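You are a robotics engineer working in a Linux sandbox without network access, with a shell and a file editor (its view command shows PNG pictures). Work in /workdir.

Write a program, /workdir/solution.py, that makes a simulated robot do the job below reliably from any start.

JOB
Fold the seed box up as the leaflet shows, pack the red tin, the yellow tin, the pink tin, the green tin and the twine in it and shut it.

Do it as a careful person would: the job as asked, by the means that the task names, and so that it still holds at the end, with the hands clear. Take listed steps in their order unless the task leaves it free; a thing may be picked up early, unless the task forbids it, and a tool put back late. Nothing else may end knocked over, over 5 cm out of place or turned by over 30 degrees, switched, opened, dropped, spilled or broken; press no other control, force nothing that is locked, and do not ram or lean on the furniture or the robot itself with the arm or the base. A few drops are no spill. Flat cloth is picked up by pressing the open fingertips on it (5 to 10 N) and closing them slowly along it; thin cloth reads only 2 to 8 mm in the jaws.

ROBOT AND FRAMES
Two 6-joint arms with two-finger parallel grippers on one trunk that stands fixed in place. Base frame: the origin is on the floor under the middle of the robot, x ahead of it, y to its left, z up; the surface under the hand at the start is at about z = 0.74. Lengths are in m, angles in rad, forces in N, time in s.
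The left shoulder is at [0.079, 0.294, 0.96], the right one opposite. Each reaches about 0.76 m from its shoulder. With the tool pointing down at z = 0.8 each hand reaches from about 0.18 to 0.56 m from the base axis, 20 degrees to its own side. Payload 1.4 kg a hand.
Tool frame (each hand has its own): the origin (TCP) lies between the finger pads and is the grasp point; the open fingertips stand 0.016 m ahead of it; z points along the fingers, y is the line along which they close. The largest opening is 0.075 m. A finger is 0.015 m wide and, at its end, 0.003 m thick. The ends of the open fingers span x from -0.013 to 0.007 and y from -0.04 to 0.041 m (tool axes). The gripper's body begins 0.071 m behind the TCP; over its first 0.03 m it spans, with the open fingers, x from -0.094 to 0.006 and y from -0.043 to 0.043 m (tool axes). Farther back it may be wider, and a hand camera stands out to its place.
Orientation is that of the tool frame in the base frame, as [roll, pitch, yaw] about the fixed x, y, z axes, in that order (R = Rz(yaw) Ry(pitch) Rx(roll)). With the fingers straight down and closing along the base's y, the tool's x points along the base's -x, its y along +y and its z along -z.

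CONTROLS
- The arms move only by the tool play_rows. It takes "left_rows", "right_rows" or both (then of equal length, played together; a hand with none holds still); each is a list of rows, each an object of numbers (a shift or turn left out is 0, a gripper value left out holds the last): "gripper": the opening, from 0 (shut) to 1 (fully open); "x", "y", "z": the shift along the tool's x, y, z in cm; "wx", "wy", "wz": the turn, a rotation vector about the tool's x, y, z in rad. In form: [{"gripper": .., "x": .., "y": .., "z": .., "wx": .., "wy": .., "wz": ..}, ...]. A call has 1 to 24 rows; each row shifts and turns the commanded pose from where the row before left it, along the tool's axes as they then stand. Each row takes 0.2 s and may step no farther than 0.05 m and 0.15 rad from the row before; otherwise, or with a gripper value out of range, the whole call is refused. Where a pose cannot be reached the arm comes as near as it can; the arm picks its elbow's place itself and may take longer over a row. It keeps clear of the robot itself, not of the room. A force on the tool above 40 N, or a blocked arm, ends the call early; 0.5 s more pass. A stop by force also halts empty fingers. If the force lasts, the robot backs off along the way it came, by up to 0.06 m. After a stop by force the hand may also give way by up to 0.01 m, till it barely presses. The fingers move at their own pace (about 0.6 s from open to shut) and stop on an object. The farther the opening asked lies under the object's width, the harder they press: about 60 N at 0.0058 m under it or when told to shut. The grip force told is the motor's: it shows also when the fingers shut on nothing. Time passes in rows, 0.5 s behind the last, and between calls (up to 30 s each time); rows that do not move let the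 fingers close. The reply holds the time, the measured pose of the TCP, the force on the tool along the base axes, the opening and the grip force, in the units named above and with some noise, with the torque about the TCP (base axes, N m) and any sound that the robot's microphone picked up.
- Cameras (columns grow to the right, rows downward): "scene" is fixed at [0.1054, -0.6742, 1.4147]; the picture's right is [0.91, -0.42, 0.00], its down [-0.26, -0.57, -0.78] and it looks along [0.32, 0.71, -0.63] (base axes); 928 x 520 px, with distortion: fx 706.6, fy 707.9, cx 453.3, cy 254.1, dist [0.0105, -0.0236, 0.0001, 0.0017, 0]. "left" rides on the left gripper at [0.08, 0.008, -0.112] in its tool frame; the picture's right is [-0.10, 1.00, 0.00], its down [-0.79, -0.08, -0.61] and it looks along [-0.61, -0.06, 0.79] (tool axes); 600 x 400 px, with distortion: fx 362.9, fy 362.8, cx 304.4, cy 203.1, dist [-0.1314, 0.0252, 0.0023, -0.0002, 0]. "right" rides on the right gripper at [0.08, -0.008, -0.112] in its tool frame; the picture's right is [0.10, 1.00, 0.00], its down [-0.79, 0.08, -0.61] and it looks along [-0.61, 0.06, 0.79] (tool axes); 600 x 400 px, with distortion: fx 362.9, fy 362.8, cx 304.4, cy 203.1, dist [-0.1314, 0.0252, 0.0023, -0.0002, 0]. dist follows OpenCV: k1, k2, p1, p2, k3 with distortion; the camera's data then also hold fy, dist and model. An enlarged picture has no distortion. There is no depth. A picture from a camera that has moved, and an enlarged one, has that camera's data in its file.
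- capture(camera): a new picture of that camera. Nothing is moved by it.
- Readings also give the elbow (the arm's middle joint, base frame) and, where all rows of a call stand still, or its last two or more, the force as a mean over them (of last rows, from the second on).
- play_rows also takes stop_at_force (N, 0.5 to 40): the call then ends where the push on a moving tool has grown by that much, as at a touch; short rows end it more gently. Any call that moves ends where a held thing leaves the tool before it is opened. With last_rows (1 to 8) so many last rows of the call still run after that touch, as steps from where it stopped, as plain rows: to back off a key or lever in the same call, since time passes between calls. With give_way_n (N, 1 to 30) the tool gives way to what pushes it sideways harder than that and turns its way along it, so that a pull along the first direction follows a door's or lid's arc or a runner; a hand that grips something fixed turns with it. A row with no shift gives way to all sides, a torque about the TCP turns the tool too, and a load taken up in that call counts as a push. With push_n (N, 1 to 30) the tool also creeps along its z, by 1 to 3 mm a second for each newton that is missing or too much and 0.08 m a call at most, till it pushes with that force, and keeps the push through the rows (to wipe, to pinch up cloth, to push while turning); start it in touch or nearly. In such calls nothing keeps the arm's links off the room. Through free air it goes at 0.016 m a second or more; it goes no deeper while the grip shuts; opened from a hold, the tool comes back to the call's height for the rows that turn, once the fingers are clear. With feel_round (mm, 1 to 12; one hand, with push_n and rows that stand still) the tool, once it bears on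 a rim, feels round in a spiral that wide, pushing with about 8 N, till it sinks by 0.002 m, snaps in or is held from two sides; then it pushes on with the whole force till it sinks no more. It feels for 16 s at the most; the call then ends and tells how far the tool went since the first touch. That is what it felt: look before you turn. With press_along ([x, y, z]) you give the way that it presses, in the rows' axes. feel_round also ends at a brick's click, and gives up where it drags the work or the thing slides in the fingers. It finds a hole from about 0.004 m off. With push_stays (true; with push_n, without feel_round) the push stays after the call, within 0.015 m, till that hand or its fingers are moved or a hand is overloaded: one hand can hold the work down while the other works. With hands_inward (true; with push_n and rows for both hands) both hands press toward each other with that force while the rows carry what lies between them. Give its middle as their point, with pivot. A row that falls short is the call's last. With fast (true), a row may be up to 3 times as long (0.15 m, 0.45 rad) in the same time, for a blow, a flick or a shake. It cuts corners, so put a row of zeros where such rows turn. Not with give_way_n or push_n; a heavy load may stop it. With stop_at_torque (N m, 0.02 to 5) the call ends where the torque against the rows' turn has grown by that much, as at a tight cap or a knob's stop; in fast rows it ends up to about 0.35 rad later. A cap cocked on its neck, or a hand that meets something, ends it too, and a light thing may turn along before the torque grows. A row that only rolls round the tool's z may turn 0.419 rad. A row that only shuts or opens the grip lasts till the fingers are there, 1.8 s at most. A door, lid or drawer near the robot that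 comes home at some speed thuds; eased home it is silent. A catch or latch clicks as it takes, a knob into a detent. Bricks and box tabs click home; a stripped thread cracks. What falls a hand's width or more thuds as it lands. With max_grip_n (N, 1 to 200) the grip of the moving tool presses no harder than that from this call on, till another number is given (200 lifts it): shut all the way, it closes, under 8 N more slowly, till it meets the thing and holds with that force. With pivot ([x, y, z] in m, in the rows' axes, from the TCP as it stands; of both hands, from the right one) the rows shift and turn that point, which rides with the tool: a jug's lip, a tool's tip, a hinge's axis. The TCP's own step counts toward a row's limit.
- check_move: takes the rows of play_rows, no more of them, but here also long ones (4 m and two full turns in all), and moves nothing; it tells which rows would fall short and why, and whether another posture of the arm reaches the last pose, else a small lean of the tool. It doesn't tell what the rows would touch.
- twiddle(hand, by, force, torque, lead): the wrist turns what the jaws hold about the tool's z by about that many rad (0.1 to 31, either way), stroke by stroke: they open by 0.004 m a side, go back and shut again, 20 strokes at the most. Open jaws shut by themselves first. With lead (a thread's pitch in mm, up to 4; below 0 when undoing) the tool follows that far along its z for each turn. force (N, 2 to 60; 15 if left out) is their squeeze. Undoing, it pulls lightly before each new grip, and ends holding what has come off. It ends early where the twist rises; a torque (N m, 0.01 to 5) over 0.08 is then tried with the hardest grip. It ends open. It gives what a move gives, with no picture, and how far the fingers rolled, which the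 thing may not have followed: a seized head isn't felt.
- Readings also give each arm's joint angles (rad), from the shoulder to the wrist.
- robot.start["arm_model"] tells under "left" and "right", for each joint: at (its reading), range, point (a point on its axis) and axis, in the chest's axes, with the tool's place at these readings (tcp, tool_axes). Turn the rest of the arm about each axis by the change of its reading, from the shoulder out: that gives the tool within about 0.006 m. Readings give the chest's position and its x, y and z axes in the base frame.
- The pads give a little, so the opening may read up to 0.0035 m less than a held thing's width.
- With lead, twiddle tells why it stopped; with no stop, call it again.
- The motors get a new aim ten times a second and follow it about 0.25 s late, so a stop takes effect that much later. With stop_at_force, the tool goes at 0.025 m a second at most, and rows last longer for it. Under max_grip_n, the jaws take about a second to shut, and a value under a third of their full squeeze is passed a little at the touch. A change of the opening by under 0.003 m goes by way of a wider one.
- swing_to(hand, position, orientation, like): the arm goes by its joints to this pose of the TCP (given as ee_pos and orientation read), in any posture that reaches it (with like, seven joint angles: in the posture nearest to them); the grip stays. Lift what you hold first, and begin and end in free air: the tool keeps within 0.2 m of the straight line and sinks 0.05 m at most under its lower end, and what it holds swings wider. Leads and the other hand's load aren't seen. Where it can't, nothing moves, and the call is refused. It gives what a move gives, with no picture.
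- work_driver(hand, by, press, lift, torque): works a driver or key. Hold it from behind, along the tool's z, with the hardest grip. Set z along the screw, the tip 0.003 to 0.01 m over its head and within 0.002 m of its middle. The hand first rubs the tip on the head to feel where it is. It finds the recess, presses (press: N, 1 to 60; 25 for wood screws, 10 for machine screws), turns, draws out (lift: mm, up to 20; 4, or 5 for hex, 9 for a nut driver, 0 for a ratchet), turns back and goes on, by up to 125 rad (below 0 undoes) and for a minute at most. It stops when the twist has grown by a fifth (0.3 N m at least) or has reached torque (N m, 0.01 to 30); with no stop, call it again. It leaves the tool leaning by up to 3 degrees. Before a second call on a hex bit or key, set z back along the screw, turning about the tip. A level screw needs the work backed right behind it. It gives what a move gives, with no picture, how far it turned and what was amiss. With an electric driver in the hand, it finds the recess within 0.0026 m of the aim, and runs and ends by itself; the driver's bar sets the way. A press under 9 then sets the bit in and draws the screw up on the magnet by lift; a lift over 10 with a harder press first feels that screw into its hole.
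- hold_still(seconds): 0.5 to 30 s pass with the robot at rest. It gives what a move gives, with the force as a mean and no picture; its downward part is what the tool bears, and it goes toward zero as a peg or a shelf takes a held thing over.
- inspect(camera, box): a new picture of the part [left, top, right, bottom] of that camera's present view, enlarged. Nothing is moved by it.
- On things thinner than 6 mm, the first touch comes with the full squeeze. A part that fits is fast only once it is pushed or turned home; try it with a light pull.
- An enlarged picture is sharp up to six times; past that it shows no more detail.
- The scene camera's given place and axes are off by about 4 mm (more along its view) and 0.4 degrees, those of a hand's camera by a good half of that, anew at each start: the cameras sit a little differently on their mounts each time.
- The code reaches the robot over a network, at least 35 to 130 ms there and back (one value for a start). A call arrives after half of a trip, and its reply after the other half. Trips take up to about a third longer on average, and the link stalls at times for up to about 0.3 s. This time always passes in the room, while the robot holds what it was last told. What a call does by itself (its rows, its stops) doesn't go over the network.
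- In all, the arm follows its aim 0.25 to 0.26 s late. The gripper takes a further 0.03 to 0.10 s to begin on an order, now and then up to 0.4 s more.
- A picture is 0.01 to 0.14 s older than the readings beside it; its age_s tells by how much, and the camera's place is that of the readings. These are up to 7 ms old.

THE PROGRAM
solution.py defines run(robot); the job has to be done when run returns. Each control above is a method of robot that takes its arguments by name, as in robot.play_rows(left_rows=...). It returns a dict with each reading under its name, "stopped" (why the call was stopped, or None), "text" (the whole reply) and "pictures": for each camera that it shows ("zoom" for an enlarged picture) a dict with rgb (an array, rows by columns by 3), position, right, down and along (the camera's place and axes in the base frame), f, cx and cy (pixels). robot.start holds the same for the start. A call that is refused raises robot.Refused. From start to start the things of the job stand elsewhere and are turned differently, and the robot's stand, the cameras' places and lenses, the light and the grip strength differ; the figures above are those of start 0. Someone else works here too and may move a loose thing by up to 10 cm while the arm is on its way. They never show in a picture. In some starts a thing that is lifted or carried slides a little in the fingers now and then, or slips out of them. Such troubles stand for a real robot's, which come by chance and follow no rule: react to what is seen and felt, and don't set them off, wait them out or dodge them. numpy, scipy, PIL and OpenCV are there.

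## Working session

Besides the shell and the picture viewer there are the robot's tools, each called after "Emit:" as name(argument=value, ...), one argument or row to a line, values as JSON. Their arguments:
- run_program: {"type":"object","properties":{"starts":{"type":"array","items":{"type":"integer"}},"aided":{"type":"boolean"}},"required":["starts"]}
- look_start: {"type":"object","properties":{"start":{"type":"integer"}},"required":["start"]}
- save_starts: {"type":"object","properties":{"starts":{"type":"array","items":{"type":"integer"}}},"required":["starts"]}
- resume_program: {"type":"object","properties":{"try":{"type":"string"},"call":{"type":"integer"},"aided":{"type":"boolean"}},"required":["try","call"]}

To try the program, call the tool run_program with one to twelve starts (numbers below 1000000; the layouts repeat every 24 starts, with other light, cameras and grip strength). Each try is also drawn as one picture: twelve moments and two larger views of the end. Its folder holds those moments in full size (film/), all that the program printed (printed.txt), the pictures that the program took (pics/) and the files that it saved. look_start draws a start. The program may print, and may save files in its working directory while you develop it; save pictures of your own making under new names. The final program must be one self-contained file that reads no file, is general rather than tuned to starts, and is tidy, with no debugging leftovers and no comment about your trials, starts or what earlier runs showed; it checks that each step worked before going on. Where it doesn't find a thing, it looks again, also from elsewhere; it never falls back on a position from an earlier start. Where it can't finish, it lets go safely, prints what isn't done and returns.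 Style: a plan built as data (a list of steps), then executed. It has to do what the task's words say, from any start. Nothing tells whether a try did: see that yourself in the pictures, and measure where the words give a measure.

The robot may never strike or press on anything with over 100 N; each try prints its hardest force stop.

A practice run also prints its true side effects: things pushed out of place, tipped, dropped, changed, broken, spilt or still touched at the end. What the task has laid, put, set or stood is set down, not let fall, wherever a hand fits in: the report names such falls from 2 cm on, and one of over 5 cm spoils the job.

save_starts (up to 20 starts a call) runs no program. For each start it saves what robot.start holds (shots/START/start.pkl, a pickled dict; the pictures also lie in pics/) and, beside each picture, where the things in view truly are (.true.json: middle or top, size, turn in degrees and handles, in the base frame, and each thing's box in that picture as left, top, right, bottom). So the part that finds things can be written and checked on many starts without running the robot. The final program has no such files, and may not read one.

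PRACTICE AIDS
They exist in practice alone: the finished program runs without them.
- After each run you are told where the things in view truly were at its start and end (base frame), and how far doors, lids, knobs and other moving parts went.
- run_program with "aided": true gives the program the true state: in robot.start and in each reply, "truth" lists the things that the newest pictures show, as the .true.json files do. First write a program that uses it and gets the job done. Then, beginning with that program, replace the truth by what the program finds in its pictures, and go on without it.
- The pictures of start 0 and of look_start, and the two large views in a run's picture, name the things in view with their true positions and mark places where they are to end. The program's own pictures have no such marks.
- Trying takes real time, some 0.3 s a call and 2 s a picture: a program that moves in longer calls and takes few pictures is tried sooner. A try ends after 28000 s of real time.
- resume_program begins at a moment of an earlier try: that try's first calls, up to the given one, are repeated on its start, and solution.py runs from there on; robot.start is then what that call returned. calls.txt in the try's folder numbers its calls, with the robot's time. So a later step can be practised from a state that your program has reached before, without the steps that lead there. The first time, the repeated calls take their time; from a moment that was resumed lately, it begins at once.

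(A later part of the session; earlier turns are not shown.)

```bash
cd /workdir && cat dev/dbg.py dev/box.py; diff <(cat /tmp/dev_ctx12a/job.py) dev/job.py | cut -c1-220
```

```text
import pickle, time, builtins, os, glob, traceback
TRIES=6; DEV=True
_LOG=open('log.txt','w')
def print(*a,**k): builtins.print(*a,file=_LOG,flush=True)
np.set_printoptions(precision=1, suppress=True, linewidth=200)
TNAMES={'left side':'far side','right side':'near side','left front ear':'far front ear','left back ear':'far back ear','right front ear':'near front ear','right back ear':'near back ear','front wall':'front','wall top':'top','inner wall':'inner','back wall':'back','lid':'lid','lid flap':'flap','left lid wing':'far wing','right lid wing':'near wing'}
short=lambda n:n if ' ' not in n else ''.join(w[0] for w in n.split()).upper()
LAST={}; GAUGE=[np.eye(4)]
def true_folds(r): return {TNAMES[t['name'][9:]]:t['now'] for t in r.get('truth') or [] if t['name'].startswith('seed box') and t['name'][9:] in TNAMES}
def true_box(r):
    b={t['name']:t for t in r.get('truth') or []}.get('seed box')
    return None if b is None else box_frame(b['centre'][0],b['centre'][1],np.radians(b['yaw']-180))
def tr(r):
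    out=[]; T={t['name']:t for t in r.get('truth') or []}; b=T.get('seed box')
    if b:
        s=f"box {b['centre'][0]*1000:.0f} {b['centre'][1]*1000:.0f} {b['yaw']%360-180:.0f}"+(f" tilt {b['tilt']}" if b['tilt'] else '')
        if LAST.get('box')!=s: out.append(s); LAST['box']=s
    for n,a in true_folds(r).items():
        if abs(LAST.get(n,0)-a)>1.0: out.append(f"{short(n)}={a:.0f}"); LAST[n]=a
    for n in GOODS:
        if n in T:
            c=np.array(T[n]['centre'])*1000
            if n in LAST and np.abs(c-LAST[n]).max()>2.5: out.append(f"{n.split()[0]} {c.round().astype(int)}"+(f" tilt {T[n]['tilt']}" if T[n]['tilt']>3 else '')); LAST[n]=c
            LAST.setdefault(n,c)
    return ' '.join(out)
def rep(J,h,label=''):
    H=J.hands; B=J.world.box; a=H[h]; t=apply(inverse(B)@a.T,a.point)*1000; g=apply(inverse(B)@a.goal,a.point)*1000
    f=lambda v:' '.join(f'{x:.0f}' for x in v).replace('-0 ','0 ')
    print(f"[{H.reading['time_s']:.0f}]{label} {h[0].upper()} {f(t)} e {f(t-g)} w{a.width*1000:.1f}/{H.reading[h+'_finger_force']:.0f} n {f(B[:3,:3].T@a.needed())} |",tr(H.reading),*[l for l in H.reading['text'].split('\n') if 'click' in l or 'thud' in l])
def keep(E,view,reply):
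    E.reply=reply; v=copy.copy(view); n=len(glob.glob('v*.pkl'))
    pickle.dump(dict(view=vars(v),box=E.world.box,fold=dict(E.world.fold),true_box=true_box(reply),true_fold=true_folds(reply),truth=reply.get('truth'),time=E.hands.reading['time_s'],errors={h:E.hands[h].error for h in HANDS}),open(f'v{n:03}.pkl','wb'))
def report_survey(E,n):
    b=true_box(E.reply)
    if b is not None: GAUGE[0]=E.world.box@inverse(b); e=inverse(b)@E.world.box; print('survey',n,'shots; gauge',(1000*e[:2,3]).round(1),np.degrees(yaw_of(e)).round(1),tr(E.reply))
def report_look(E):
    r=E.reply; b=true_box(r); s=''
    if b is not None: e=inverse(GAUGE[0]@b)@E.world.box; s=f'err {1000*e[0,3]:.0f} {1000*e[1,3]:.0f} {np.degrees(yaw_of(e)):.0f}'
    print(f"look v{len(glob.glob('v*.pkl'))-1}",s,*[f'{short(n)}:{E.world.fold[n]:.0f}/{a:.0f}' for n,a in true_folds(r).items() if abs(E.world.fold[n]-a)>3.5],'|',tr(r))
def report_good(E,name,seen):
    t={t['name']:t for t in E.reply.get('truth') or []}.get(name)
    print(f"good v{len(glob.glob('v*.pkl'))-1}",name,seen and round(float(seen[1]),2),t and seen and (1000*(seen[0]-apply(GAUGE[0],t['centre']))[:2]).round(),'|',tr(E.reply))
def snap(J,r=0.22,c=(0,0,0.03)):
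    v=SCENE[0]; p=apply(J.world.box,c); u=v.project(p); k=r*v.f[0]/np.linalg.norm(p-v.T[:3,3])
    try: J.robot.inspect(camera='scene',box=[int(max(0,u[0]-k)),int(max(0,u[1]-k*.56)),int(min(927,u[0]+k)),int(min(519,u[1]+k*.56))])
    except Exception: pass
SCENE=[]
class Counted:
    def __init__(s,robot,n=0): s.r=robot; s.n=n; s.start=robot.start; s.Refused=robot.Refused
    def __getattr__(s,k):
        def f(**a): s.n+=1; return getattr(s.r,k)(**a)
        return f
def dev_run(robot,plan,until=99):
    here=os.path.basename(os.getcwd()); st=here.split('start')[-1]; first=0; t=robot.start['time_s']; R=Counted(robot)
    if t>0:
        def key(p): return abs(float(p.split('_')[-1][:-4])-t)
        best=min(sorted(glob.glob(f'/workdir/runs/*_start{st}/ck_*.pkl'))[::-1],key=key); c=pickle.load(open(best,'rb')); print('resume',best,t)
        R.start=c['start']; R.n=c['n']; J=Job(R); first=c['step']; GAUGE[0]=c['gauge']
        for h in HANDS: vars(J.hands[h]).update(c['arms'][h])
        vars(J.world).update(c['world']); J.world.clutter=J.world.clutter.astype(np.float32); vars(J).update(c['job']); J.hands.take(robot.start)
    else: J=Job(R)
    SCENE.append(View(R.start['pictures']['scene']))
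    for k,(title,step,*args) in enumerate(plan):
        if k<first or k>=until: continue
        print('==',k,title); t0=time.process_time(); fails=0; attempt=0
        while fails<TRIES:
            try:
                J.setbacks=attempt; attempt+=1
                if attempt>1: J.recover()
                step(J,*args); break
            except (Trouble,robot.Refused) as e:
                fails+=0.5 if isinstance(e,Moved) else 1; print('TROUBLE',traceback.extract_tb(e.__traceback__)[1:4].__repr__().replace('FrameSummary file ','').replace(os.getcwd(),'').replace('solution.py, line ','').replace('/','')[-120:],str(e)[:200],'|',tr(J.hands.reading)); snap(J)
            except Exception: print('TROUBLE',traceback.format_exc()[-700:]); return
        else: print('GIVEN UP'); return
        J.hands.take(R.hold_still(seconds=0.5))
        job={k:v for k,v in vars(J).items() if k not in('robot','hands','world','router','eyes','hold')}
        pickle.dump(dict(start=R.start,n=R.n,step=k+1,gauge=GAUGE[0],arms={h:vars(J.hands[h]) for h in HANDS},world={**vars(J.world),'clutter':J.world.clutter.astype(np.float16)},job=job),open(f"ck_{k+1}_{J.hands.reading['time_s']}.pkl",'wb'))
        print(f"-- call {R.n} t {J.hands.reading['time_s']:.0f} cpu {time.process_time()-t0:.0f}")
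    if until>len(plan): J.router.go(left=None,right=None); snap(J,0.16); print('DONE')
# The blank in its own frame (mm): u across it (far side positive), v toward the front wall, w up.
CARD = 0.003
MID = TABLE + CARD / 2


def mirrored(points):
    return [(-u, v) for u, v in points]


def both_halves(points):
    return points + mirrored(points)[::-1]


def make_panels():
    panels = {
        'floor': (None, (0, 0), (1, 0), both_halves([(96.5, -76.5), (96.5, 76.5)])),
        'front': ('floor', (0, 76.6), (1, 0), both_halves([(97, 76.6), (97, 127.8)])),
        'top': ('front', (0, 127.8), (1, 0), both_halves([(93.5, 127.8), (93.5, 134.2)])),
        'inner': ('top', (0, 134.2), (1, 0), both_halves([(93.5, 134.2), (91.5, 184)])),
        'back': ('floor', (0, -76.6), (-1, 0), both_halves([(97, -127.8), (97, -76.6)])),
        'lid': ('back', (0, -127.8), (-1, 0), both_halves([(92.5, -271), (92.5, -127.8)])),
        'flap': ('lid', (0, -271), (-1, 0), both_halves([(74, -314.5), (86, -271)])),
    }
    ear = [(100, 73.3), (146, 73.3), (146, 114), (137, 132), (100, 132)]
    wing = [(92.5, -265), (134.5, -249), (134.5, -182), (123, -159), (109, -141.5), (92.5, -133.5)]
    for s, name in ((1, 'far'), (-1, 'near')):
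        def put(points, t=1):
            return [(s * u, t * v) for u, v in points][::s * t]
        side = name + ' side'
        panels[side] = ('floor', (96.5 * s, 0), (0, -s), put([(96.5, -73.3), (148, -73.3), (148, 73.3), (96.5, 73.3)]))
        panels[name + ' front ear'] = (side, (0, 73.3), (1, 0), put(ear))
        panels[name + ' back ear'] = (side, (0, -73.3), (-1, 0), put(ear, -1))
        panels[name + ' wing'] = ('lid', (92.5 * s, 0), (0, -s), put(wing))
    return {k: (parent, np.array([*p, 0]) / 1000, np.array([*a, 0.0]), np.array(outline, float) / 1000)
            for k, (parent, p, a, outline) in panels.items()}


PANELS = make_panels()


def panel_frames(T, angles):
    """The place of each panel's flat coordinates, for a box at T with these fold angles (rad)."""
    frames = {}
    for name, (parent, point, axis, _) in PANELS.items():
        if parent is None:
            frames[name] = T
        else:
            R = rot(axis, angles.get(name, 0.0))
            frames[name] = frames[parent] @ pose(R, point - R @ point)
    return frames


def box_frame(x, y, yaw):
    return pose(rz(yaw), [x, y, MID])


def moved(box, change):
    return box @ box_frame(*change) @ pose(np.eye(3), [0, 0, -MID])


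def yaw_of(T):
    return np.arctan2(T[1, 0], T[0, 0])
16,17c16,19
< def on_wall(F, s, flip, pitch, u, v, **how):
<     """The key for fingers that straddle a raised side or ear from above, at these flat coordinates."""
---
> def on_wall(F, s, flip, pitch, u, v, height=0, sagged=None, **how):
>     """The key for fingers that straddle a raised side or ear (frame F) at these flat coordinates, or are a height above that.
> 
>     Where the panel has sagged to another frame, the fingers are shifted to meet it."""
19c21,22
<     return key_in(F, R, (s * u, v, 0), **how)
---
>     aside = 0 if sagged is None else 1000 * apply(inverse(F) @ sagged, [s * 0.14, v / 1000, 0])[2]
>     return key_in(F, R, (s * (u + height), v, aside), **how)
28c31
< LID_WAY = ((54, 28, 95, 30, 42), (51, 26, 60, 50, 48), (49, 24, 34, 52, 50), (62, 24, 28, 56, 50), (76, 24, 27, 56, 50), (88, 24, 29, 56, 50),
---
> LID_WAY = ((54, 28, 82, 30, 42), (51, 26, 54, 48, 48), (49, 24, 28, 48, 50), (62, 24, 21, 52, 50), (76, 24, 21, 56, 50), (88, 24, 26, 56, 50),
39a43
>         self.prise = 34 if name == 'front' else 22
86c90
<         return [self.outer(x + 12, z + 45), self.outer(x + 9, max(z - 14, -1.5), lean=-6), self.inner(self.length - 65, 1.5, lean=22)]
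---
>         return [self.outer(x + 12, z + 45), self.outer(x + 9, max(z - 14, -1.5), lean=-6), self.inner(self.length - 62, 1.5, lean=self.prise)]
90c94,95
<         place = self.lengths[:-1].sum() * direction(angle) + (self.lengths[-1] - 18) * direction(slope)
---
>         depth = 18 if self.name == 'front' else 24
>         place = self.lengths[:-1].sum() * direction(angle) + (self.lengths[-1] - depth) * direction(slope)
292c297
<         for leans, squeeze in (((-2, 0), 10), ((2, 4), 13), ((12, 22), 13)):
---
>         for leans, squeeze, share in [((-2, 0), 10, 1), ((2, 4), 13, 1), ((12, 22), 13, 0.85)] + [((28, crease.prise), 13, 0.85)] * (crease.prise > 22):
294c299,300
<             self.move(hand, *[crease.inner(length - opening, 1.5, opening, lean, press, speed=0.1) for lean in leans], max_grip_n=squeeze * strength, loose=True)
---
>             keys = [crease.inner(length - opening, 1.5, opening, lean, share * press, speed=0.1) for lean in leans]
>             self.move(hand, *keys, max_grip_n=squeeze * strength, loose=True)
371c377,378
<         order, self.hold = sorted(HANDS, key=lambda hand: self.hands[hand].width < 0.0015), None
---
>         order = ('left', 'right') if self.hold and self.hold[0].hand == 'right' else ('right', 'left')
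>         self.hold = None
373c380,382
<             if arm.tip[2] < TABLE + 0.1:
---
>             _, v, height = apply(inverse(self.world.box), arm.tip)
>             behind_lid = hand == 'right' and 'lid' in self.touched and v < -0.02 and 0.02 < height < 0.22
>             if height < 0.1 or behind_lid or 0.0015 < arm.width < 0.065 and height < 0.16:
377,378c386,387
<                 inward, away = ((SHOULDER[hand] - arm.tip) * [1, 1, 0], unit(arm.tip - self.hands[other_hand(hand)].tip) * [1, 1, 0])
<                 for shift in (0 * UP, 0.05 * inward, 0.1 * inward, 0.03 * away, [0.03, 0, 0]):
---
>                 inward, away = np.array([SHOULDER[hand] - arm.tip, unit(arm.tip - self.hands[other_hand(hand)].tip)]) * [1, 1, 0]
>                 for shift in [-0.1 * self.world.box[:3, 1]] * int(behind_lid) + [0 * UP, 0.05 * inward, 0.1 * inward, 0.03 * away, [0.03, 0, 0]]:
380c389
<                         self.hands.move({hand: [Key(pose(arm.T[:3, :3], arm.T[:3, 3] + (TABLE + 0.1 - arm.tip[2]) * UP + shift), speed=0.08)]})
---
>                         self.hands.move({hand: [Key(pose(arm.T[:3, :3], arm.T[:3, 3] + max(0.1 - height, 0.04) * UP + shift), speed=0.08)]})
391c400,401
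<                 self.place(self.work, 0.004 if self.setbacks < 2 else 0.001)
---
>                 with suppress(Moved):
>                     self.place(self.work, 0.004 if self.setbacks < 2 else 0.001)
415c425
<         def key(box, stance, height=0, **how):
---
>         def key(box, stance, height=0, meet=True, **how):
417c427,428
<             return on_wall(panel_frames(box, {'far side': np.radians(lean)})['far side'], 1, flip, pitch, 126 + height, along, **how)
---
>             F, sagged = (panel_frames(box, {'far side': np.radians(a)})['far side'] for a in (lean, self.world.fold['far side']))
>             return on_wall(F, 1, flip, pitch, 126, along, height, sagged if meet else None, **how)
431,432c442,443
<         self.move(hand, key(start, stance, grip=0, rest=5), max_grip_n=30)
<         self.move(hand, key(goal, stance, speed=0.07))
---
>         self.move(hand, key(start, stance, meet=False, grip=0, speed=0.04, rest=5), max_grip_n=30)
>         self.move(hand, key(goal, stance, meet=False, speed=0.07))
441c452
<         self.raise_panel(name, (0, 25, -25), spots, 135, 70)
---
>         self.raise_panel(name, (0, 25, -25), spots, 145, 75)
448c459
<         def key(stance, angle, height=0, **how):
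---
>         def key(stance, angle, height=0, meet=False, **how):
450,451c461,463
<             return on_wall(self.world.frames(**{name: angle, side: lean})[name], s, flip, pitch, 130 + height, t * 118, **how)
<         options = []
---
>             sagged = self.world.frames()[name] if meet else None
>             return on_wall(self.world.frames(**{name: angle, side: lean})[name], s, flip, pitch, 130, t * 118, height, sagged, **how)
>         options, start = [], np.clip(self.world.fold[name], 20, 85)
453c465
<             keys = [key(stance, a, grip=10) for a in (60, 100, 152)] + [key(stance, a, h, grip=60) for a in (20, 90) for h in (0, 50)]
---
>             keys = [key(stance, a, grip=10) for a in (60, 100, 152)] + [key(stance, a, h, a < 90, grip=60) for a in (start, 90) for h in (0, 50)]
457c469
<         hand, start, self.touched = stance[0], max(self.world.fold[name], 20), [side, name]
---
>         hand, self.touched = stance[0], [side, name]
460c472
<         self.router.go(**{hold.hand: hold.key(self.world.box, 70).T, hand: key(stance, start, 50).T})
---
>         self.router.go(**{hold.hand: hold.key(self.world.box, 70).T, hand: key(stance, start, 50, True).T})
463c475
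<         self.move(hand, key(stance, start, 30, speed=0.1), key(stance, start, speed=0.06))
---
>         self.move(hand, key(stance, start, 30, True, speed=0.1), key(stance, start, 0, True, speed=0.06))
465c477
<         self.move(hand, key(stance, start, grip=0, rest=5), max_grip_n=15)
---
>         self.move(hand, key(stance, start, grip=0, speed=0.04, rest=5), max_grip_n=15)
591a604,605
>         def top(c):
>             return max(min(48 - 0.74 * c.rest[1], 45), c.rest[0] + 5)
593c607
<         crease = self.get_at(self.creases('back', (0, 25, -25)), lambda c: c.approach() + [c.arc(20, 0), c.arc(50, 0), c.held(57, 65), c.held(9, 95), c.held(9, 122)],
---
>         crease = self.get_at(self.creases('back', (0, 25, -25)), lambda c: c.approach() + [c.arc(20, 0), c.arc(top(c), 0), c.held(56, 70), c.held(9, 95), c.held(9, 122)],
604c618
<                 expected = {'back': 4, 'lid': 4, 'flap': crease.rest[2]}
---
>                 expected = {'back': 4, 'lid': 4}
607,609c621,626
<                 self.move(hand, *[crease.arc(a, f, speed=0.09) for a, f in zip(np.linspace(crease.rest[0], 50, 5)[1:], (0.3, 0.5, 0.7, 0.8))])
<                 (x, z), _, _ = crease.touch(crease.bent(50), 18)
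<                 angle, slope = 50 + 0.74 * crease.bent(50)[1], crease.bent(50).sum()
---
>                 keys, angles = [], crease.bent(top(crease))
>                 for angle, force, crease.overlap in zip(np.linspace(crease.rest[0], angles[0], 5)[1:], (0.3, 0.5, 0.7, 0.8), (18, 20, 24, 28)):
>                     keys.append(crease.arc(angle, force, 3.5, speed=0.09))
>                 self.move(hand, *keys)
>                 (x, z), _, _ = crease.touch(angles, 24)
>                 angle, slope = angles[0] + 0.74 * angles[1], min(angles.sum(), 70)
611c628
<                 self.move(hand, *[crease.held(*k, speed=0.1) for k in ((50, 70, 0.5), (38, 75, 1), (26, 80, 1.5), (16, 88, 1.5), (10, 100, 2), (9, 122, 2))])
---
>                 self.move(hand, *[crease.held(*k, speed=0.1) for k in ((48, 70, 0.5), (38, 75, 1), (26, 80, 1.5), (16, 88, 1.5), (10, 100, 2), (9, 122, 2))])
768c785
<         self.move('right', *rear.over_lid(), *[rear.behind_lid(*start + s * ((56, 34) - start), 130, speed=0.08) for s in np.linspace(0, 1, 5)])
---
>         self.move('right', *rear.over_lid(), *[rear.behind_lid(*start + s * ((56, 34) - start), 130 - 30 * s, speed=0.08) for s in np.linspace(0, 1, 5)])
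798,800c815,818
<         for deepest in (108, 114, 120):
<             down = 1.5
<             for s, f, force in ((26, flap, 0), (25, 80, 0.8), (24, 95, 1.5), (23, deepest, 2.2), (19, deepest, 2.2), (14, deepest - 3, 2.2), (14, deepest - 3, 2.2)):
---
>         for deepest, most in ((108, 5), (114, 6.5), (120, 8)):
>             down, needed = 1.5, 0
>             for s, f, least in [(26, flap, 0), (25, 80, 0.8), (24, 95, 1.5)] + [(23, deepest, 2.2)] * 2 + [(19, deepest, 2.2)] + [(14, deepest - 3, 2.2)] * 2:
>                 force = np.clip(0.85 * needed, least, most)
802c820
<                 down = np.clip(0.3 - left.needed()[2], 1, down + 1.2)
---
>                 needed, down = -fore.needed(left)[0] * (f > 90), np.clip(0.3 - left.needed()[2], 1, down + 1.2)
```

```bash
cd /workdir && F="== 19" N=60 A=1 dev/lg 064 35; F="== 19" N=45 A=1 dev/lg 064 25
```

```text
## 35
== 19 lid over and flap tucked in
  view 0  share 0.78 score 61 lead 61 doubt 3.7 {}
  view 1  share 0.81 score 150 lead 150 doubt 1.8 {}
look v112 err 0 -1 0 | 
[1332] L -6 79 56 e -6 2 -4 w0.2/30 n 1 0 1 | 
[1336] L 2 73 52 e 2 0 -1 w0.2/30 n -1 -2 -11 | box 370 87 1
[1340] R -3 -114 139 e -3 -6 -4 w0.0/44 n 0 1 0 | lid=76
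[1342] R -1 -123 120 e -1 -2 -2 w29.9/0 n 0 2 -0 | 
[1343] R 0 -124 93 e 0 1 2 w47.9/0 n 0 1 -1 | lid=81 back=10
[1344] R 0 -121 66 e 0 1 2 w47.9/0 n 0 1 -1 | lid=87 back=8
[1346] R -2 -106 66 e -2 0 -0 w51.6/0 n 0 1 -1 | box 368 133 1 lid=58 red [313  93 753] yellow [420 144 753] pink [317 138 753] green [424  96 753] twine [369 122 754]
[1348] R -4 -90 67 e -4 -1 -4 w55.8/0 n 1 1 -0 | box 368 150 1 red [312 111 753] yellow [419 161 753] pink [316 156 753] green [423 113 753] twine [368 139 754]
[1348] R -4 -73 72 e -4 -2 -4 w55.8/0 n 1 1 0 | box 367 151 0 lid=70 back=11
[1350] R -4 -61 85 e -4 -1 -3 w61.4/0 n 1 2 0 | box 366 153 -1 tilt 2 lid=74 back=14 red [309 117 757] pink [315 161 755] green [420 115 757] twine [366 143 757]
[1351] R -5 -47 94 e -5 1 0 w67.7/0 n 1 1 0 | box 366 154 -2 tilt 4 lid=80 back=15 red [309 119 761] tilt 4 yellow [418 164 758] tilt 4 pink [315 164 758] tilt 4 green [419 116 761] tilt 4 twine [366 
[1353] R -3 -36 96 e -3 1 3 w74.9/0 n 1 2 -1 | box 368 162 -4 tilt 3 lid=84 red [310 129 759] yellow [421 169 757] pink [318 173 757] green [421 122 759] twine [368 152 759]
[1353] R -4 -33 85 e -4 -2 -2 w74.9/0 n 1 2 -0 | box 368 166 -5 lid=87 red [310 133 753] yellow [421 172 753] pink [318 177 753] green [420 124 753] twine [368 155 754]
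[1354] R -4 -28 84 e -4 0 1 w74.9/0 n 1 2 -1 | box 368 167 -5 lid=90
[1355] R -4 -27 84 e -4 1 0 w74.9/0 n 1 2 -1 | box 369 167 -5
[1356] R -4 -29 82 e -4 -1 -1 w75.0/0 n 1 1 -1 | back=14
[1360] L 2 6 176 e 2 -3 1 w59.8/0 n 0 0 -0 | lid=92
  view 0  share 0.76 score 26 lead 5 doubt 3.9 {'lid': 53, 'flap': 115}
  view 1  share 0.60 score -39 lead 12 doubt 2.2 {'lid': 54, 'flap': 116}
  view 2  share 0.66 score -35 lead 24 doubt 1.6 {'lid': 30, 'flap': 84}
  view 0 wide share 0.82 score 90 lead 35 doubt 2.6 {np.str_('back'): 46, np.str_('lid'): 57, np.str_('flap'): 46}
  view 1 wide share 0.94 score 251 lead 127 doubt 2.1 {np.str_('back'): 8, np.str_('lid'): 96, np.str_('flap'): 60}
look v117 err 3 -2 0 lid:96/92 back:8/12 | back=12
TROUBLE [<2092 in shut>, <2114 in swing_lid>, <1513 in look>] the box has shifted | 
  view 0  share 0.96 score 217 lead 92 doubt 19.5 {'back': 5, 'lid': 50, 'flap': 60}
  view 1  share 0.96 score 503 lead 71 doubt 2.1 {'back': 4, 'lid': 51, 'flap': 57}
look v119 err 2 0 -0 flap:57/64 | lid=49 back=5
place [375.  80.] 0.0 room 20 gain 13.9
  view 0  share 0.94 score 160 lead 205 doubt 2.3 {}
look v120 err 1 0 0 | 
[1450] L 94 2 24 e -5 2 -5 w39.7/0 n 0 0 2 | 
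[1454] L 96 -1 27 e 0 -1 -3 w2.0/58 n 0 0 1 | box 367 167 -5
[1455] L 102 -62 28 e -3 2 -2 w2.1/31 n 0 0 0 | box 367 95 1 red [312  57 753] yellow [419 106 754] pink [316 101 754] green [423  59 754] twine [368  84 755]
[1459] L 99 0 83 e 1 0 -1 w40.1/0 n 0 0 1 | box 373 89 1 red [319  50 753] yellow [425 101 753] pink [322  95 753] green [430  54 753] twine [375  79 754]
  view 0  share 0.92 score 160 lead 37 doubt 2.2 {'FS': 87}
  view 1  share 0.94 score 321 lead 139 doubt 1.6 {'FS': 88}
look v122 err 2 1 1 | 
  view 0  share 0.89 score 85 lead 85 doubt 4.1 {}
  view 1  share 0.90 score 261 lead 261 doubt 1.8 {}
look v124 err 2 2 0 | lid=48
[1486] L 20 79 56 e -5 2 -4 w0.0/41 n 1 -1 0 | 
[1490] L 26 71 52 e 1 -2 -1 w0.0/41 n -1 -2 -11 | top=88
[1494] R -3 -113 141 e -3 -4 -2 w0.0/44 n 0 1 -0 | lid=86
[1495] R -2 -122 124 e -2 -1 2 w30.3/0 n 0 2 -1 | lid=85
[1496] R -1 -125 92 e -1 0 0 w48.2/0 n 0 2 -1 | lid=87 back=8
[1498] R -2 -121 66 e -2 1 2 w48.2/0 n 0 2 -2 | lid=93
[1499] R -3 -112 68 e -3 -7 2 w52.0/0 n 1 7 -4 | lid=94 back=12
[1500] R -3 -92 68 e -3 -3 -3 w55.9/0 n 1 7 -3 | box 374 90 1 lid=104 front=90 back=21 FFE=91 FW=115 NW=113 NFE=91 red [301  72 753] yellow [427 113 753] pink [322 109 753] green [445  74 753]
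[1501] R -3 -82 68 e -3 -11 -8 w56.2/0 n 1 10 -3 | box 373 90 1 lid=105 back=27 FW=121 NW=121 FBE=137 green [448  77 753]
[1503] R -2 -75 72 e -2 -15 -16 w62.4/2 n 0 11 -3 | box 373 91 1 lid=107 back=28 FW=124 NW=124
[1503] R -2 -66 76 e -2 -18 -18 w68.4/2 n 0 12 -2 | back=32 FW=126 NW=127
[1505] R -1 -56 80 e -1 -19 -12 w74.9/2 n 0 13 -3 | back=34 FW=129 NW=129 red [299  75 753]
[1506] R -1 -53 79 e -1 -22 -8 w74.9/1 n 0 15 -6 | back=36 FW=131 NW=131
[1506] R -1 -52 77 e -1 -24 -6 w74.9/1 n 0 16 -8 | box 373 92 1 lid=109 FW=133 NW=133
[1507] R -1 -52 77 e -1 -24 -6 w74.9/2 n 0 16 -8 | twine [374  82 754]
[1508] R -1 -53 76 e -1 -25 -7 w74.9/1 n 0 11 -8 | 
## 25
== 19 lid over and flap tucked in
  view 0  share 0.79 score 60 lead 60 doubt 3.7 {}
  view 1  share 0.85 score 252 lead 252 doubt 1.8 {}
look v106 err 2 1 1 inner:97/91 | 
[1198] L -2 79 57 e -2 2 -3 w0.0/43 n 0 0 1 | 
[1201] L 3 75 51 e 3 2 -2 w0.0/43 n 0 -4 -11 | top=88
[1206] R 2 -115 143 e 2 -6 0 w0.0/45 n 0 2 -1 | lid=81
[1207] R 3 -122 125 e 3 0 3 w30.4/0 n 0 1 -1 | lid=85
[1209] R 2 -124 95 e 2 0 3 w48.1/0 n 0 2 -2 | lid=88 back=7
[1210] R 1 -121 68 e 1 1 4 w48.1/0 n 0 2 -2 | lid=94 back=5
[1211] R 1 -111 66 e 1 -6 -0 w52.0/0 n 0 5 -3 | lid=101 back=8
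[1212] R 1 -95 65 e 1 -6 -6 w55.8/0 n 0 5 -2 | lid=110 back=14 FW=116 NW=116 red [433 240 753] yellow [417 280 753] pink [297 234 753] green [306 275 753]
[1213] R 1 -83 65 e 1 -12 -12 w56.2/0 n 0 8 -2 | front=90 lid=113 back=20 FW=124 NW=120 red [436 243 753] pink [288 238 753]
[1215] R 1 -77 69 e 1 -17 -18 w62.3/2 n 0 10 -1 | back=23 FW=126 NW=122
[1215] R 2 -67 77 e 2 -19 -17 w69.0/2 n 0 11 -1 | lid=109 back=29 FW=128 green [306 278 753]
[1217] R 2 -58 82 e 2 -20 -11 w75.0/1 n 0 12 -3 | lid=107 back=34 FW=129
[1217] R 2 -54 81 e 2 -23 -6 w75.0/2 n 0 14 -5 | back=37 FW=131
[1218] R 2 -52 79 e 2 -24 -4 w75.0/1 n 1 14 -7 | FW=133
[1219] R 1 -52 79 e 1 -24 -4 w75.0/1 n 1 14 -7 | 
[1220] R 2 -54 75 e 2 -26 -8 w75.0/1 n 0 9 -7 | box 361 255 4 lid=112 back=33 FW=134
[1224] L 0 6 175 e 0 -4 0 w59.9/0 n 0 1 -0 | box 359 288 4 lid=109 back=23 FW=123 NW=121 FBE=136 NBE=139 red [433 278 753] yellow [414 315 753] pink [286 273 753] green [303 312 753] twine [358 281 75
  view 0  share 0.62 score 1 lead 3 doubt 5.5 {'lid': 65, 'flap': 54}
  view 1  share 0.74 score 56 lead 28 doubt 2.2 {'lid': 48, 'flap': 108}
  view 2  share 0.72 score 47 lead 12 doubt 1.5 {'lid': 49, 'flap': 112}
  view 0 wide share 0.67 score -6 lead 14 doubt 4.5 {np.str_('back'): 94, np.str_('lid'): 22, np.str_('flap'): 43}
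  view 1 wide share 0.62 score -70 lead 30 doubt 2.5 {np.str_('back'): 73, np.str_('lid'): 25, np.str_('flap'): 117}
  view 2 wide share 0.44 score -379 lead 6 doubt 1.9 {np.str_('back'): 97, np.str_('lid'): 18, np.str_('flap'): 42}
  view 0 wide share 0.87 score 124 lead 17 doubt 3.3 {np.str_('back'): 94, np.str_('lid'): 52, np.str_('flap'): 103}
  view 1 wide share 0.84 score 174 lead 35 doubt 2.0 {np.str_('back'): 60, np.str_('lid'): 75, np.str_('flap'): 118}
look v114 err 1 0 0 lid:75/113 back:60/20 FW:100/124 NW:104/120 FBE:88/137 NBE:90/141 flap:118/64 | box 358 291 4 lid=113 back=20 FBE=137 NBE=141 red [433 281 753] yellow [413 318 753] pink [285 276 7
TROUBLE [<2092 in shut>, <2114 in swing_lid>, <1513 in look>] the box has shifted | 
  view 0  share 0.90 score 55 lead 0 doubt 7.6 {'back': 93, 'lid': 84, 'flap': 106}
  view 1  share 0.92 score 234 lead 607 doubt 5.4 {'back': 15, 'lid': 67, 'flap': 113}
  view 2  share 0.91 score 308 lead 8 doubt 1.8 {'back': 19, 'lid': 60, 'flap': 68}
look v117 err -0 1 0 flap:68/64 lid:60/65 back:19/14 | lid=65 NW=103 FW=103 NBE=89 back=14 FBE=88 twine [358 284 754]
place [375. 250.] 0.0 room 16 gain 4.5
  view 0  share 0.82 score 74 lead 74 doubt 2.3 {}
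look v118 err 3 -5 0 inner:99/91 back:19/13 lid:60/66 | box 356 293 6 inner=91 front=89 back=13 red [430 286 753] yellow [410 324 753] green [300 316 753]
[1382] L 95 2 28 e -2 2 -1 w40.0/0 n 0 0 0 | 
[1385] L 98 1 29 e 1 1 -0 w2.2/57 n 0 0 0 | box 359 294 6
[1386] L 104 -40 30 e 4 0 0 w2.3/30 n 0 0 0 | box 368 261 1 red [441 247 753] yellow [424 287 753] pink [295 250 753] green [313 288 753] twine [367 253 754]
[1390] L 95 -1 83 e -3 -1 -2 w40.4/0 n 0 0 1 | 
  view 0  share 0.84 score 86 lead 58 doubt 2.3 {'FS': 88}
  view 1  share 0.81 score 156 lead 47 doubt 1.5 {'FS': 87}
look v120 err 0 -4 -0 inner:98/91 back:19/13 lid:60/65 | 
```

```bash
cd /workdir && F="== 13" N=32 A=1 dev/lg 064 35 | grep -v "view "; F="== 13" N=75 A=1 dev/lg 064 27 | cut -c1-160
```

```text
## 35
== 13 lid flap up
arrange 0.0191 ['right', 0, -1, 0] [0, -50]
look v86 err 2 0 0 inner:95/90 | box 370 91 1
[1018] L -1 -50 -1 e -1 0 -2 w0.0/41 n 0 -5 -19 | 
[1022] R 1 -323 1 e 1 0 2 w74.9/0 n 0 0 -1 | 
[1023] R 0 -317 -0 e 0 -3 1 w74.9/2 n 0 7 -5 | 
[1027] R 5 -263 122 e 5 15 -6 w74.8/0 n 0 1 1 | 
[1029] R 4 -239 162 e 4 7 -5 w58.6/0 n 0 1 2 | 
[1034] R 1 -310 118 e 1 -1 -1 w74.9/0 n 0 0 1 | box 370 90 1
look v88 err 0 0 -1 inner:94/91 | 
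[1056] R -1 -323 1 e -1 0 2 w74.9/0 n 0 0 -1 | 
[1058] R -2 -311 -0 e -2 4 1 w74.9/1 n 0 6 -5 | 
[1062] R -2 -271 126 e -2 0 1 w74.9/0 n 0 3 -1 | flap=3 back=15 lid=22
[1063] R -1 -233 166 e -1 4 2 w55.4/0 n 0 1 -1 | back=1
[1068] R -2 -305 129 e -2 2 5 w73.2/0 n 0 -1 -3 | flap=1
look v90 err 0 1 0 inner:94/91 | box 370 89 1 lid=7
[1086] R 1 -322 10 e 1 -1 2 w73.2/0 n 0 0 -1 | back=0
[1087] R 0 -311 10 e 0 2 2 w73.0/2 n 0 2 -1 | 
[1090] R 1 -208 169 e 1 -4 -1 w39.4/1 n 0 2 1 | flap=4 back=18 lid=45
[1093] R 2 -196 178 e 2 -1 -0 w1.9/58 n 0 1 0 | flap=2 back=17 lid=49
[1096] R 0 -256 43 e 0 3 -4 w1.9/58 n 0 0 -1 | box 370 88 1 flap=115 back=0 lid=5
[1101] R 2 -260 92 e 2 -4 -0 w1.9/58 n 0 1 0 | flap=70 back=4 lid=18
[1103] R 4 -258 154 e 4 -1 1 w50.7/0 n -1 0 -1 | flap=64
look v92 err -0 1 0 inner:95/91 | box 370 87 1 lid=16
## 27
== 13 lid flap up
arrange 0.0098 ['right', -25, -1, 15] [-30, -50]
  view 0  share 0.89 score 89 lead 89 doubt 2.9 {}
look v79 err 2 -1 -0 inner:97/92 | box 369 35 2
[941] L -31 -47 -4 e -1 3 -6 w0.1/40 n 0 -5 -18 | 
[944] R -20 -325 3 e 5 -1 5 w75.1/0 n 0 0 -4 | 
[946] R -21 -319 2 e 4 -4 4 w75.1/0 n 0 7 -7 | box 368 35 2
[950] R -20 -261 122 e 5 15 -5 w75.1/0 n -1 0 2 | 
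[952] R -20 -234 166 e 5 10 -1 w56.1/0 n -1 0 1 | 
[957] R -22 -304 126 e 3 2 0 w75.0/0 n 0 0 0 | 
  view 0  share 0.92 score 136 lead 12 doubt 3.7 {'back': -1, 'lid': 1}
  view 1  share 0.91 score 335 lead 170 doubt 2.0 {'back': -1, 'lid': 1}
look v81 err 3 1 0 inner:97/92 | 
[980] R -22 -323 1 e 3 0 3 w74.9/0 n 0 0 -2 | box 368 34 2 flap=-0
[982] R -23 -313 0 e 2 1 2 w74.8/1 n 0 6 -6 | 
[984] R -24 -277 0 e 1 0 0 w74.8/1 n 0 6 -16 | box 368 35 2
level 0.3
[985] R -24 -278 0 e 1 0 0 w70.5/6 n 0 6 -16 | 
[986] R -25 -244 1 e 0 -1 -1 w66.8/9 n 0 6 -15 | 
[988] R -24 -236 1 e 1 11 -1 w45.8/0 n 0 3 -13 | 
[990] R -24 -234 -2 e 1 34 -4 w17.4/0 n 1 -1 -10 | 
[991] R -23 -254 2 e 2 14 0 w17.4/0 n 0 -3 -6 | 
[993] R -21 -324 46 e 4 2 1 w74.8/0 n 0 0 0 | box 368 34 2
  view 0  share 0.78 score 47 lead 14 doubt 3.1 {'flap': 1}
  view 1  share 0.78 score 107 lead 11 doubt 2.0 {'flap': -1}
  view 2  share 0.82 score 200 lead 49 doubt 1.6 {'flap': -1}
look v84 err 3 1 -0 inner:97/92 | 
[1012] R -22 -323 2 e 3 0 3 w74.8/0 n 0 0 -3 | FBE=88
[1014] R -22 -312 0 e 3 2 2 w75.0/2 n 0 6 -6 | 
[1018] R -19 -262 124 e 6 13 -2 w69.5/0 n -1 0 1 | 
[1020] R -19 -233 166 e 6 9 0 w50.6/0 n -1 0 1 | 
[1025] R -21 -303 129 e 4 2 2 w74.9/0 n 0 0 -1 | 
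  view 0  share 0.90 score 124 lead 95 doubt 3.7 {'back': 0, 'lid': 1}
  view 1  share 0.91 score 336 lead 173 doubt 2.0 {'back': 0, 'lid': 1}
look v86 err 2 1 0 inner:96/92 | 
[1044] R -23 -324 4 e 2 0 5 w74.8/0 n 1 0 -5 | flap=2
[1046] R -22 -313 1 e 3 1 3 w74.9/0 n 0 6 -7 | flap=0
[1047] R -23 -277 1 e 2 0 1 w74.9/0 n 0 6 -17 | flap=3
level -0.3
[1048] R -23 -278 1 e 2 1 1 w72.9/4 n 0 6 -17 | 
[1050] R -24 -242 2 e 1 -2 0 w68.1/7 n 0 7 -17 | flap=8
[1051] R -22 -248 2 e 3 -2 1 w60.3/7 n 0 7 -16 | flap=12
[1053] R -16 -225 -1 e 9 28 -3 w29.1/0 n -1 0 -9 | flap=3
[1055] R -16 -245 3 e 9 8 2 w28.6/1 n -1 -1 -6 | 
[1056] R -20 -325 45 e 5 1 0 w74.6/0 n -1 0 1 | flap=2
  view 0  share 0.73 score 27 lead 3 doubt 3.1 {'flap': 1}
  view 1  share 0.82 score 150 lead 17 doubt 2.1 {'flap': 23}
look v88 err 1 0 1 inner:96/92 | 
[1068] R -26 -321 8 e -1 0 -1 w74.6/0 n 0 0 1 | 
[1070] R -27 -304 7 e -2 7 -2 w74.6/0 n 0 1 1 | 
[1074] R -23 -255 130 e 2 7 -1 w44.5/0 n 0 0 1 | 
[1075] R -22 -220 165 e 3 7 -2 w34.6/0 n -1 0 2 | 
[1080] R -25 -295 137 e 0 0 -1 w74.4/0 n 0 0 1 | 
  view 0  share 0.86 score 106 lead 6 doubt 3.9 {'back': 0, 'lid': 2}
  view 1  share 0.85 score 239 lead 95 doubt 1.9 {'back': -2, 'lid': 2}
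look v90 err 3 1 -1 inner:96/92 | 
[1107] R -25 -321 6 e 0 0 -1 w74.4/0 n 0 0 1 | 
[1109] R -26 -307 5 e -1 4 -1 w74.7/1 n 0 1 1 | flap=0
[1113] R -21 -255 129 e 4 8 -0 w45.6/0 n 0 0 1 | 
[1114] R -21 -221 165 e 4 7 0 w34.4/0 n 0 0 1 | 
[1120] R -23 -295 138 e 2 0 -1 w75.1/0 n 0 0 1 | 
  view 0  share 0.91 score 137 lead 67 doubt 3.8 {'back': 0, 'lid': 1}
  view 1  share 0.83 score 194 lead 87 doubt 2.0 {'back': 0, 'lid': 1}
look v92 err -0 -0 -0 inner:96/92 | box 368 33 2
[1142] R -25 -319 8 e 0 1 -1 w75.1/0 n 0 0 1 | 
[1143] R -26 -302 8 e -1 10 -2 w75.1/0 n 0 0 2 | 
[1147] R -22 -252 130 e 3 10 -2 w45.1/0 n -1 -1 2 | 
[1148] R -21 -217 166 e 4 10 -1 w35.2/0 n -1 -1 2 | 
[1154] R -22 -293 137 e 3 3 -2 w75.0/0 n -1 0 2 | 
  view 0  share 0.89 score 128 lead 26 doubt 3.8 {'back': 0, 'lid': 1}
  view 1  share 0.89 score 290 lead 165 doubt 2.0 {'back': 0, 'lid': 0}
look v94 err 1 -1 0 inner:96/92 | 
[1176] R -27 -321 7 e -2 0 -0 w75.0/0 n 0 0 -0 | 
[1177] R -27 -305 7 e -2 7 -1 w75.0/0 n 0 1 0 | 
[1181] R -23 -255 129 e 2 8 -1 w45.9/0 n 0 0 2 | 
```

```bash
cd /workdir && for s in 24 26 29 30 32 34 35; do F="== 19" N=22 A=1 dev/lg 063 $s | grep -E "^##|\] R" | head -11 | cut -c1-110 | sed -E 's/ (red|pink|green|yellow|twine) .*//'; done
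```

```text
## 24
[1374] R 3 -112 169 e 3 -3 -3 w0.1/46 n 0 1 1 | lid=42 FFE=91
[1375] R 1 -121 134 e 1 2 -1 w30.2/0 n 0 0 0 | lid=38 front=90 back=47
[1377] R 0 -126 97 e 0 -1 -0 w50.1/0 n 0 0 0 | lid=35 back=45
[1378] R -1 -125 67 e -1 -1 -3 w52.1/0 n 0 0 1 | lid=31 back=44
[1379] R 1 -111 70 e 1 -5 -3 w55.7/0 n 0 2 0 | back=55
[1380] R 1 -88 77 e 1 0 -0 w55.6/0 n 0 2 1 | back=72
[1381] R 1 -70 81 e 1 1 1 w55.4/0 n 0 1 0 | back=85 lid=30 NBE=89
[1382] R 2 -58 87 e 2 1 -0 w62.0/0 n 0 0 1 | back=90
[1384] R 2 -47 93 e 2 1 -0 w67.7/0 n 0 0 1 | lid=36
[1385] R 4 -36 99 e 4 2 7 w74.5/0 n 0 1 -0 | lid=41
## 26
[1254] R -2 -113 169 e -2 -5 -4 w0.0/45 n 0 1 0 | lid=28
[1256] R 0 -123 133 e 0 0 -2 w30.0/0 n 0 1 0 | lid=21
[1257] R -1 -125 98 e -1 1 1 w49.7/0 n 0 0 -0 | lid=20 back=54
[1259] R -3 -123 69 e -3 0 -1 w51.5/0 n 0 0 0 | lid=17 back=49
[1260] R -2 -109 72 e -2 -3 -1 w55.1/0 n 1 2 -1 | back=60
[1261] R -1 -89 75 e -1 -2 -2 w55.1/0 n 0 3 -0 | back=75
[1262] R -1 -71 76 e -1 0 -3 w55.1/0 n 0 2 0 | back=89
[1264] R -1 -64 80 e -1 -4 -7 w62.5/0 n 0 3 1 | box 372 77 0 tilt 1 front=90 back=90 lid=23 FFE=91 NFE=91 NBE=
[1265] R -1 -52 89 e -1 -4 -5 w68.0/0 n 0 4 1 | box 372 78 0 tilt 4 lid=31
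[1267] R 0 -35 95 e 0 3 3 w74.5/0 n 0 3 1 | box 372 78 0 tilt 3 lid=44 FBE=91
## 29
[1202] R -2 -113 170 e -2 -5 -2 w0.0/39 n 0 1 -0 | lid=28
[1204] R -2 -124 135 e -2 0 0 w29.5/0 n 0 1 -1 | lid=22
[1205] R -2 -126 97 e -2 0 -1 w49.5/0 n 0 1 -1 | lid=20 back=54
[1207] R -3 -123 69 e -3 1 -1 w51.6/0 n 1 1 -0 | lid=18 back=51
[1208] R -4 -110 71 e -4 -4 -2 w55.3/0 n 1 3 -1 | back=61
[1209] R -3 -90 75 e -3 -2 -2 w55.3/0 n 1 3 -1 | back=76
[1210] R -3 -70 78 e -3 1 -2 w55.3/0 n 0 2 -0 | back=90
[1212] R -2 -65 81 e -2 -5 -6 w62.5/0 n 0 5 0 | box 378 83 -1 tilt 1 front=90 lid=23 FFE=91 NFE=91
[1213] R -2 -52 91 e -2 -4 -2 w68.1/0 n 1 6 -1 | box 378 84 -1 tilt 3 lid=32
[1214] R -2 -32 99 e -2 5 6 w74.7/0 n 0 4 -1 | box 378 84 -1 tilt 2 lid=45 FFE=90 NFE=90
## 30
[1369] R 0 -115 167 e 0 -7 -5 w0.0/43 n 0 1 0 | NFE=91 lid=49
[1370] R -1 -125 134 e -1 -1 -1 w29.9/0 n 0 2 -1 | box 393 156 -14 lid=45
[1372] R -2 -129 96 e -2 -3 -1 w49.4/0 n 0 4 -2 | lid=42 back=38
[1374] R -3 -126 68 e -3 -2 -2 w52.3/0 n 0 4 -1 | lid=40
[1375] R -3 -111 67 e -3 -5 -6 w56.3/0 n 0 5 -1 | back=51
[1376] R -3 -88 75 e -3 -1 -2 w56.3/0 n 0 4 -1 | back=71 lid=35
[1377] R -2 -71 78 e -2 -1 -2 w56.3/0 n 0 4 -1 | back=83 lid=34
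[1378] R -2 -58 87 e -2 1 -1 w62.3/0 n 0 3 -0 | back=88 lid=33
[1379] R -2 -47 95 e -2 1 1 w68.1/0 n 0 3 -0 | back=90 lid=35 NBE=90
[1380] R -1 -35 98 e -1 3 5 w74.9/0 n 0 3 -1 | lid=42
## 32
[1312] R 0 -113 169 e 0 -4 -4 w0.0/39 n 0 1 0 | lid=24
[1314] R -1 -124 133 e -1 -1 -2 w30.3/0 n 0 1 -0 | lid=19
[1316] R -1 -126 98 e -1 -1 1 w50.2/0 n 0 2 -1 | lid=17 back=55
[1318] R -1 -124 70 e -1 0 -1 w52.0/0 n 0 2 -1 | lid=15 back=51
[1319] R -1 -108 72 e -1 -2 -1 w55.9/0 n 0 3 -1 | back=63
[1320] R -1 -88 75 e -1 -1 -1 w55.9/0 n 0 3 -1 | back=78
[1321] R -1 -71 77 e -1 0 -3 w55.9/0 n 0 2 -0 | back=90 lid=17 FBE=90 NBE=90
[1322] R 0 -65 79 e 0 -6 -8 w61.4/0 n 0 4 1 | box 389 92 0 tilt 1 front=90 lid=23 FFE=91
[1324] R 0 -56 89 e 0 -8 -5 w67.0/0 n 0 7 -0 | box 389 92 0 tilt 6 FBE=92 lid=29 NBE=92
[1325] R 1 -32 99 e 1 5 6 w74.5/0 n 0 5 -1 | box 389 92 0 tilt 7 lid=46 FBE=94 NBE=94
## 34
[1338] R 0 -114 168 e 0 -6 -4 w0.0/37 n 0 1 0 | box 388 136 -2 top=87 inner=92 lid=44
[1339] R 1 -125 134 e 1 -2 -1 w30.3/0 n 0 1 -0 | lid=42
[1341] R -1 -127 96 e -1 -1 -1 w49.3/0 n 0 2 -0 | lid=39 back=42
[1343] R -1 -125 68 e -1 -2 -2 w51.4/0 n 0 2 -0 | lid=36 back=41 FBE=86
[1344] R -2 -108 72 e -2 -2 -1 w56.8/0 n 0 4 -1 | back=54 lid=37
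[1345] R -1 -87 78 e -1 1 1 w56.8/0 n 0 3 -1 | back=71 FBE=88
[1346] R -1 -70 79 e -1 1 -0 w56.8/0 n 0 3 -1 | back=84 lid=34
[1347] R -1 -60 83 e -1 0 -4 w62.2/0 n 0 2 0 | back=90 lid=33 FBE=90 NBE=90
[1348] R -2 -50 91 e -2 -2 -3 w67.9/0 n 0 2 0 | lid=37 FFE=91
[1350] R 0 -35 99 e 0 2 6 w74.9/0 n 0 2 -1 | front=90 lid=44
## 35
[1605] R -4 -115 170 e -4 -6 -2 w0.0/44 n 1 2 -0 | lid=28
[1607] R -3 -126 134 e -3 -3 -1 w30.5/0 n 1 2 -1 | lid=22
[1608] R -3 -126 98 e -3 0 1 w50.0/0 n 1 2 -1 | lid=20 back=53
[1610] R -5 -124 66 e -5 -1 -4 w51.8/0 n 1 2 -0 | lid=18 back=48
[1611] R -6 -107 70 e -6 -1 -2 w55.7/0 n 1 3 -0 | back=61
[1612] R -6 -87 75 e -6 1 -2 w55.7/0 n 1 2 0 | back=78
[1613] R -5 -72 78 e -5 -1 -1 w55.5/0 n 1 3 -0 | back=88 FFE=91
[1614] R -4 -63 81 e -4 -3 -6 w61.5/0 n 1 3 1 | box 374 82 1 front=90 back=90 lid=24 NBE=90 FBE=90
[1616] R -3 -52 90 e -3 -4 -3 w68.4/0 n 1 5 0 | box 374 82 1 tilt 1 lid=32
[1617] R -3 -36 97 e -3 2 5 w74.7/0 n 1 4 -1 | lid=42
```

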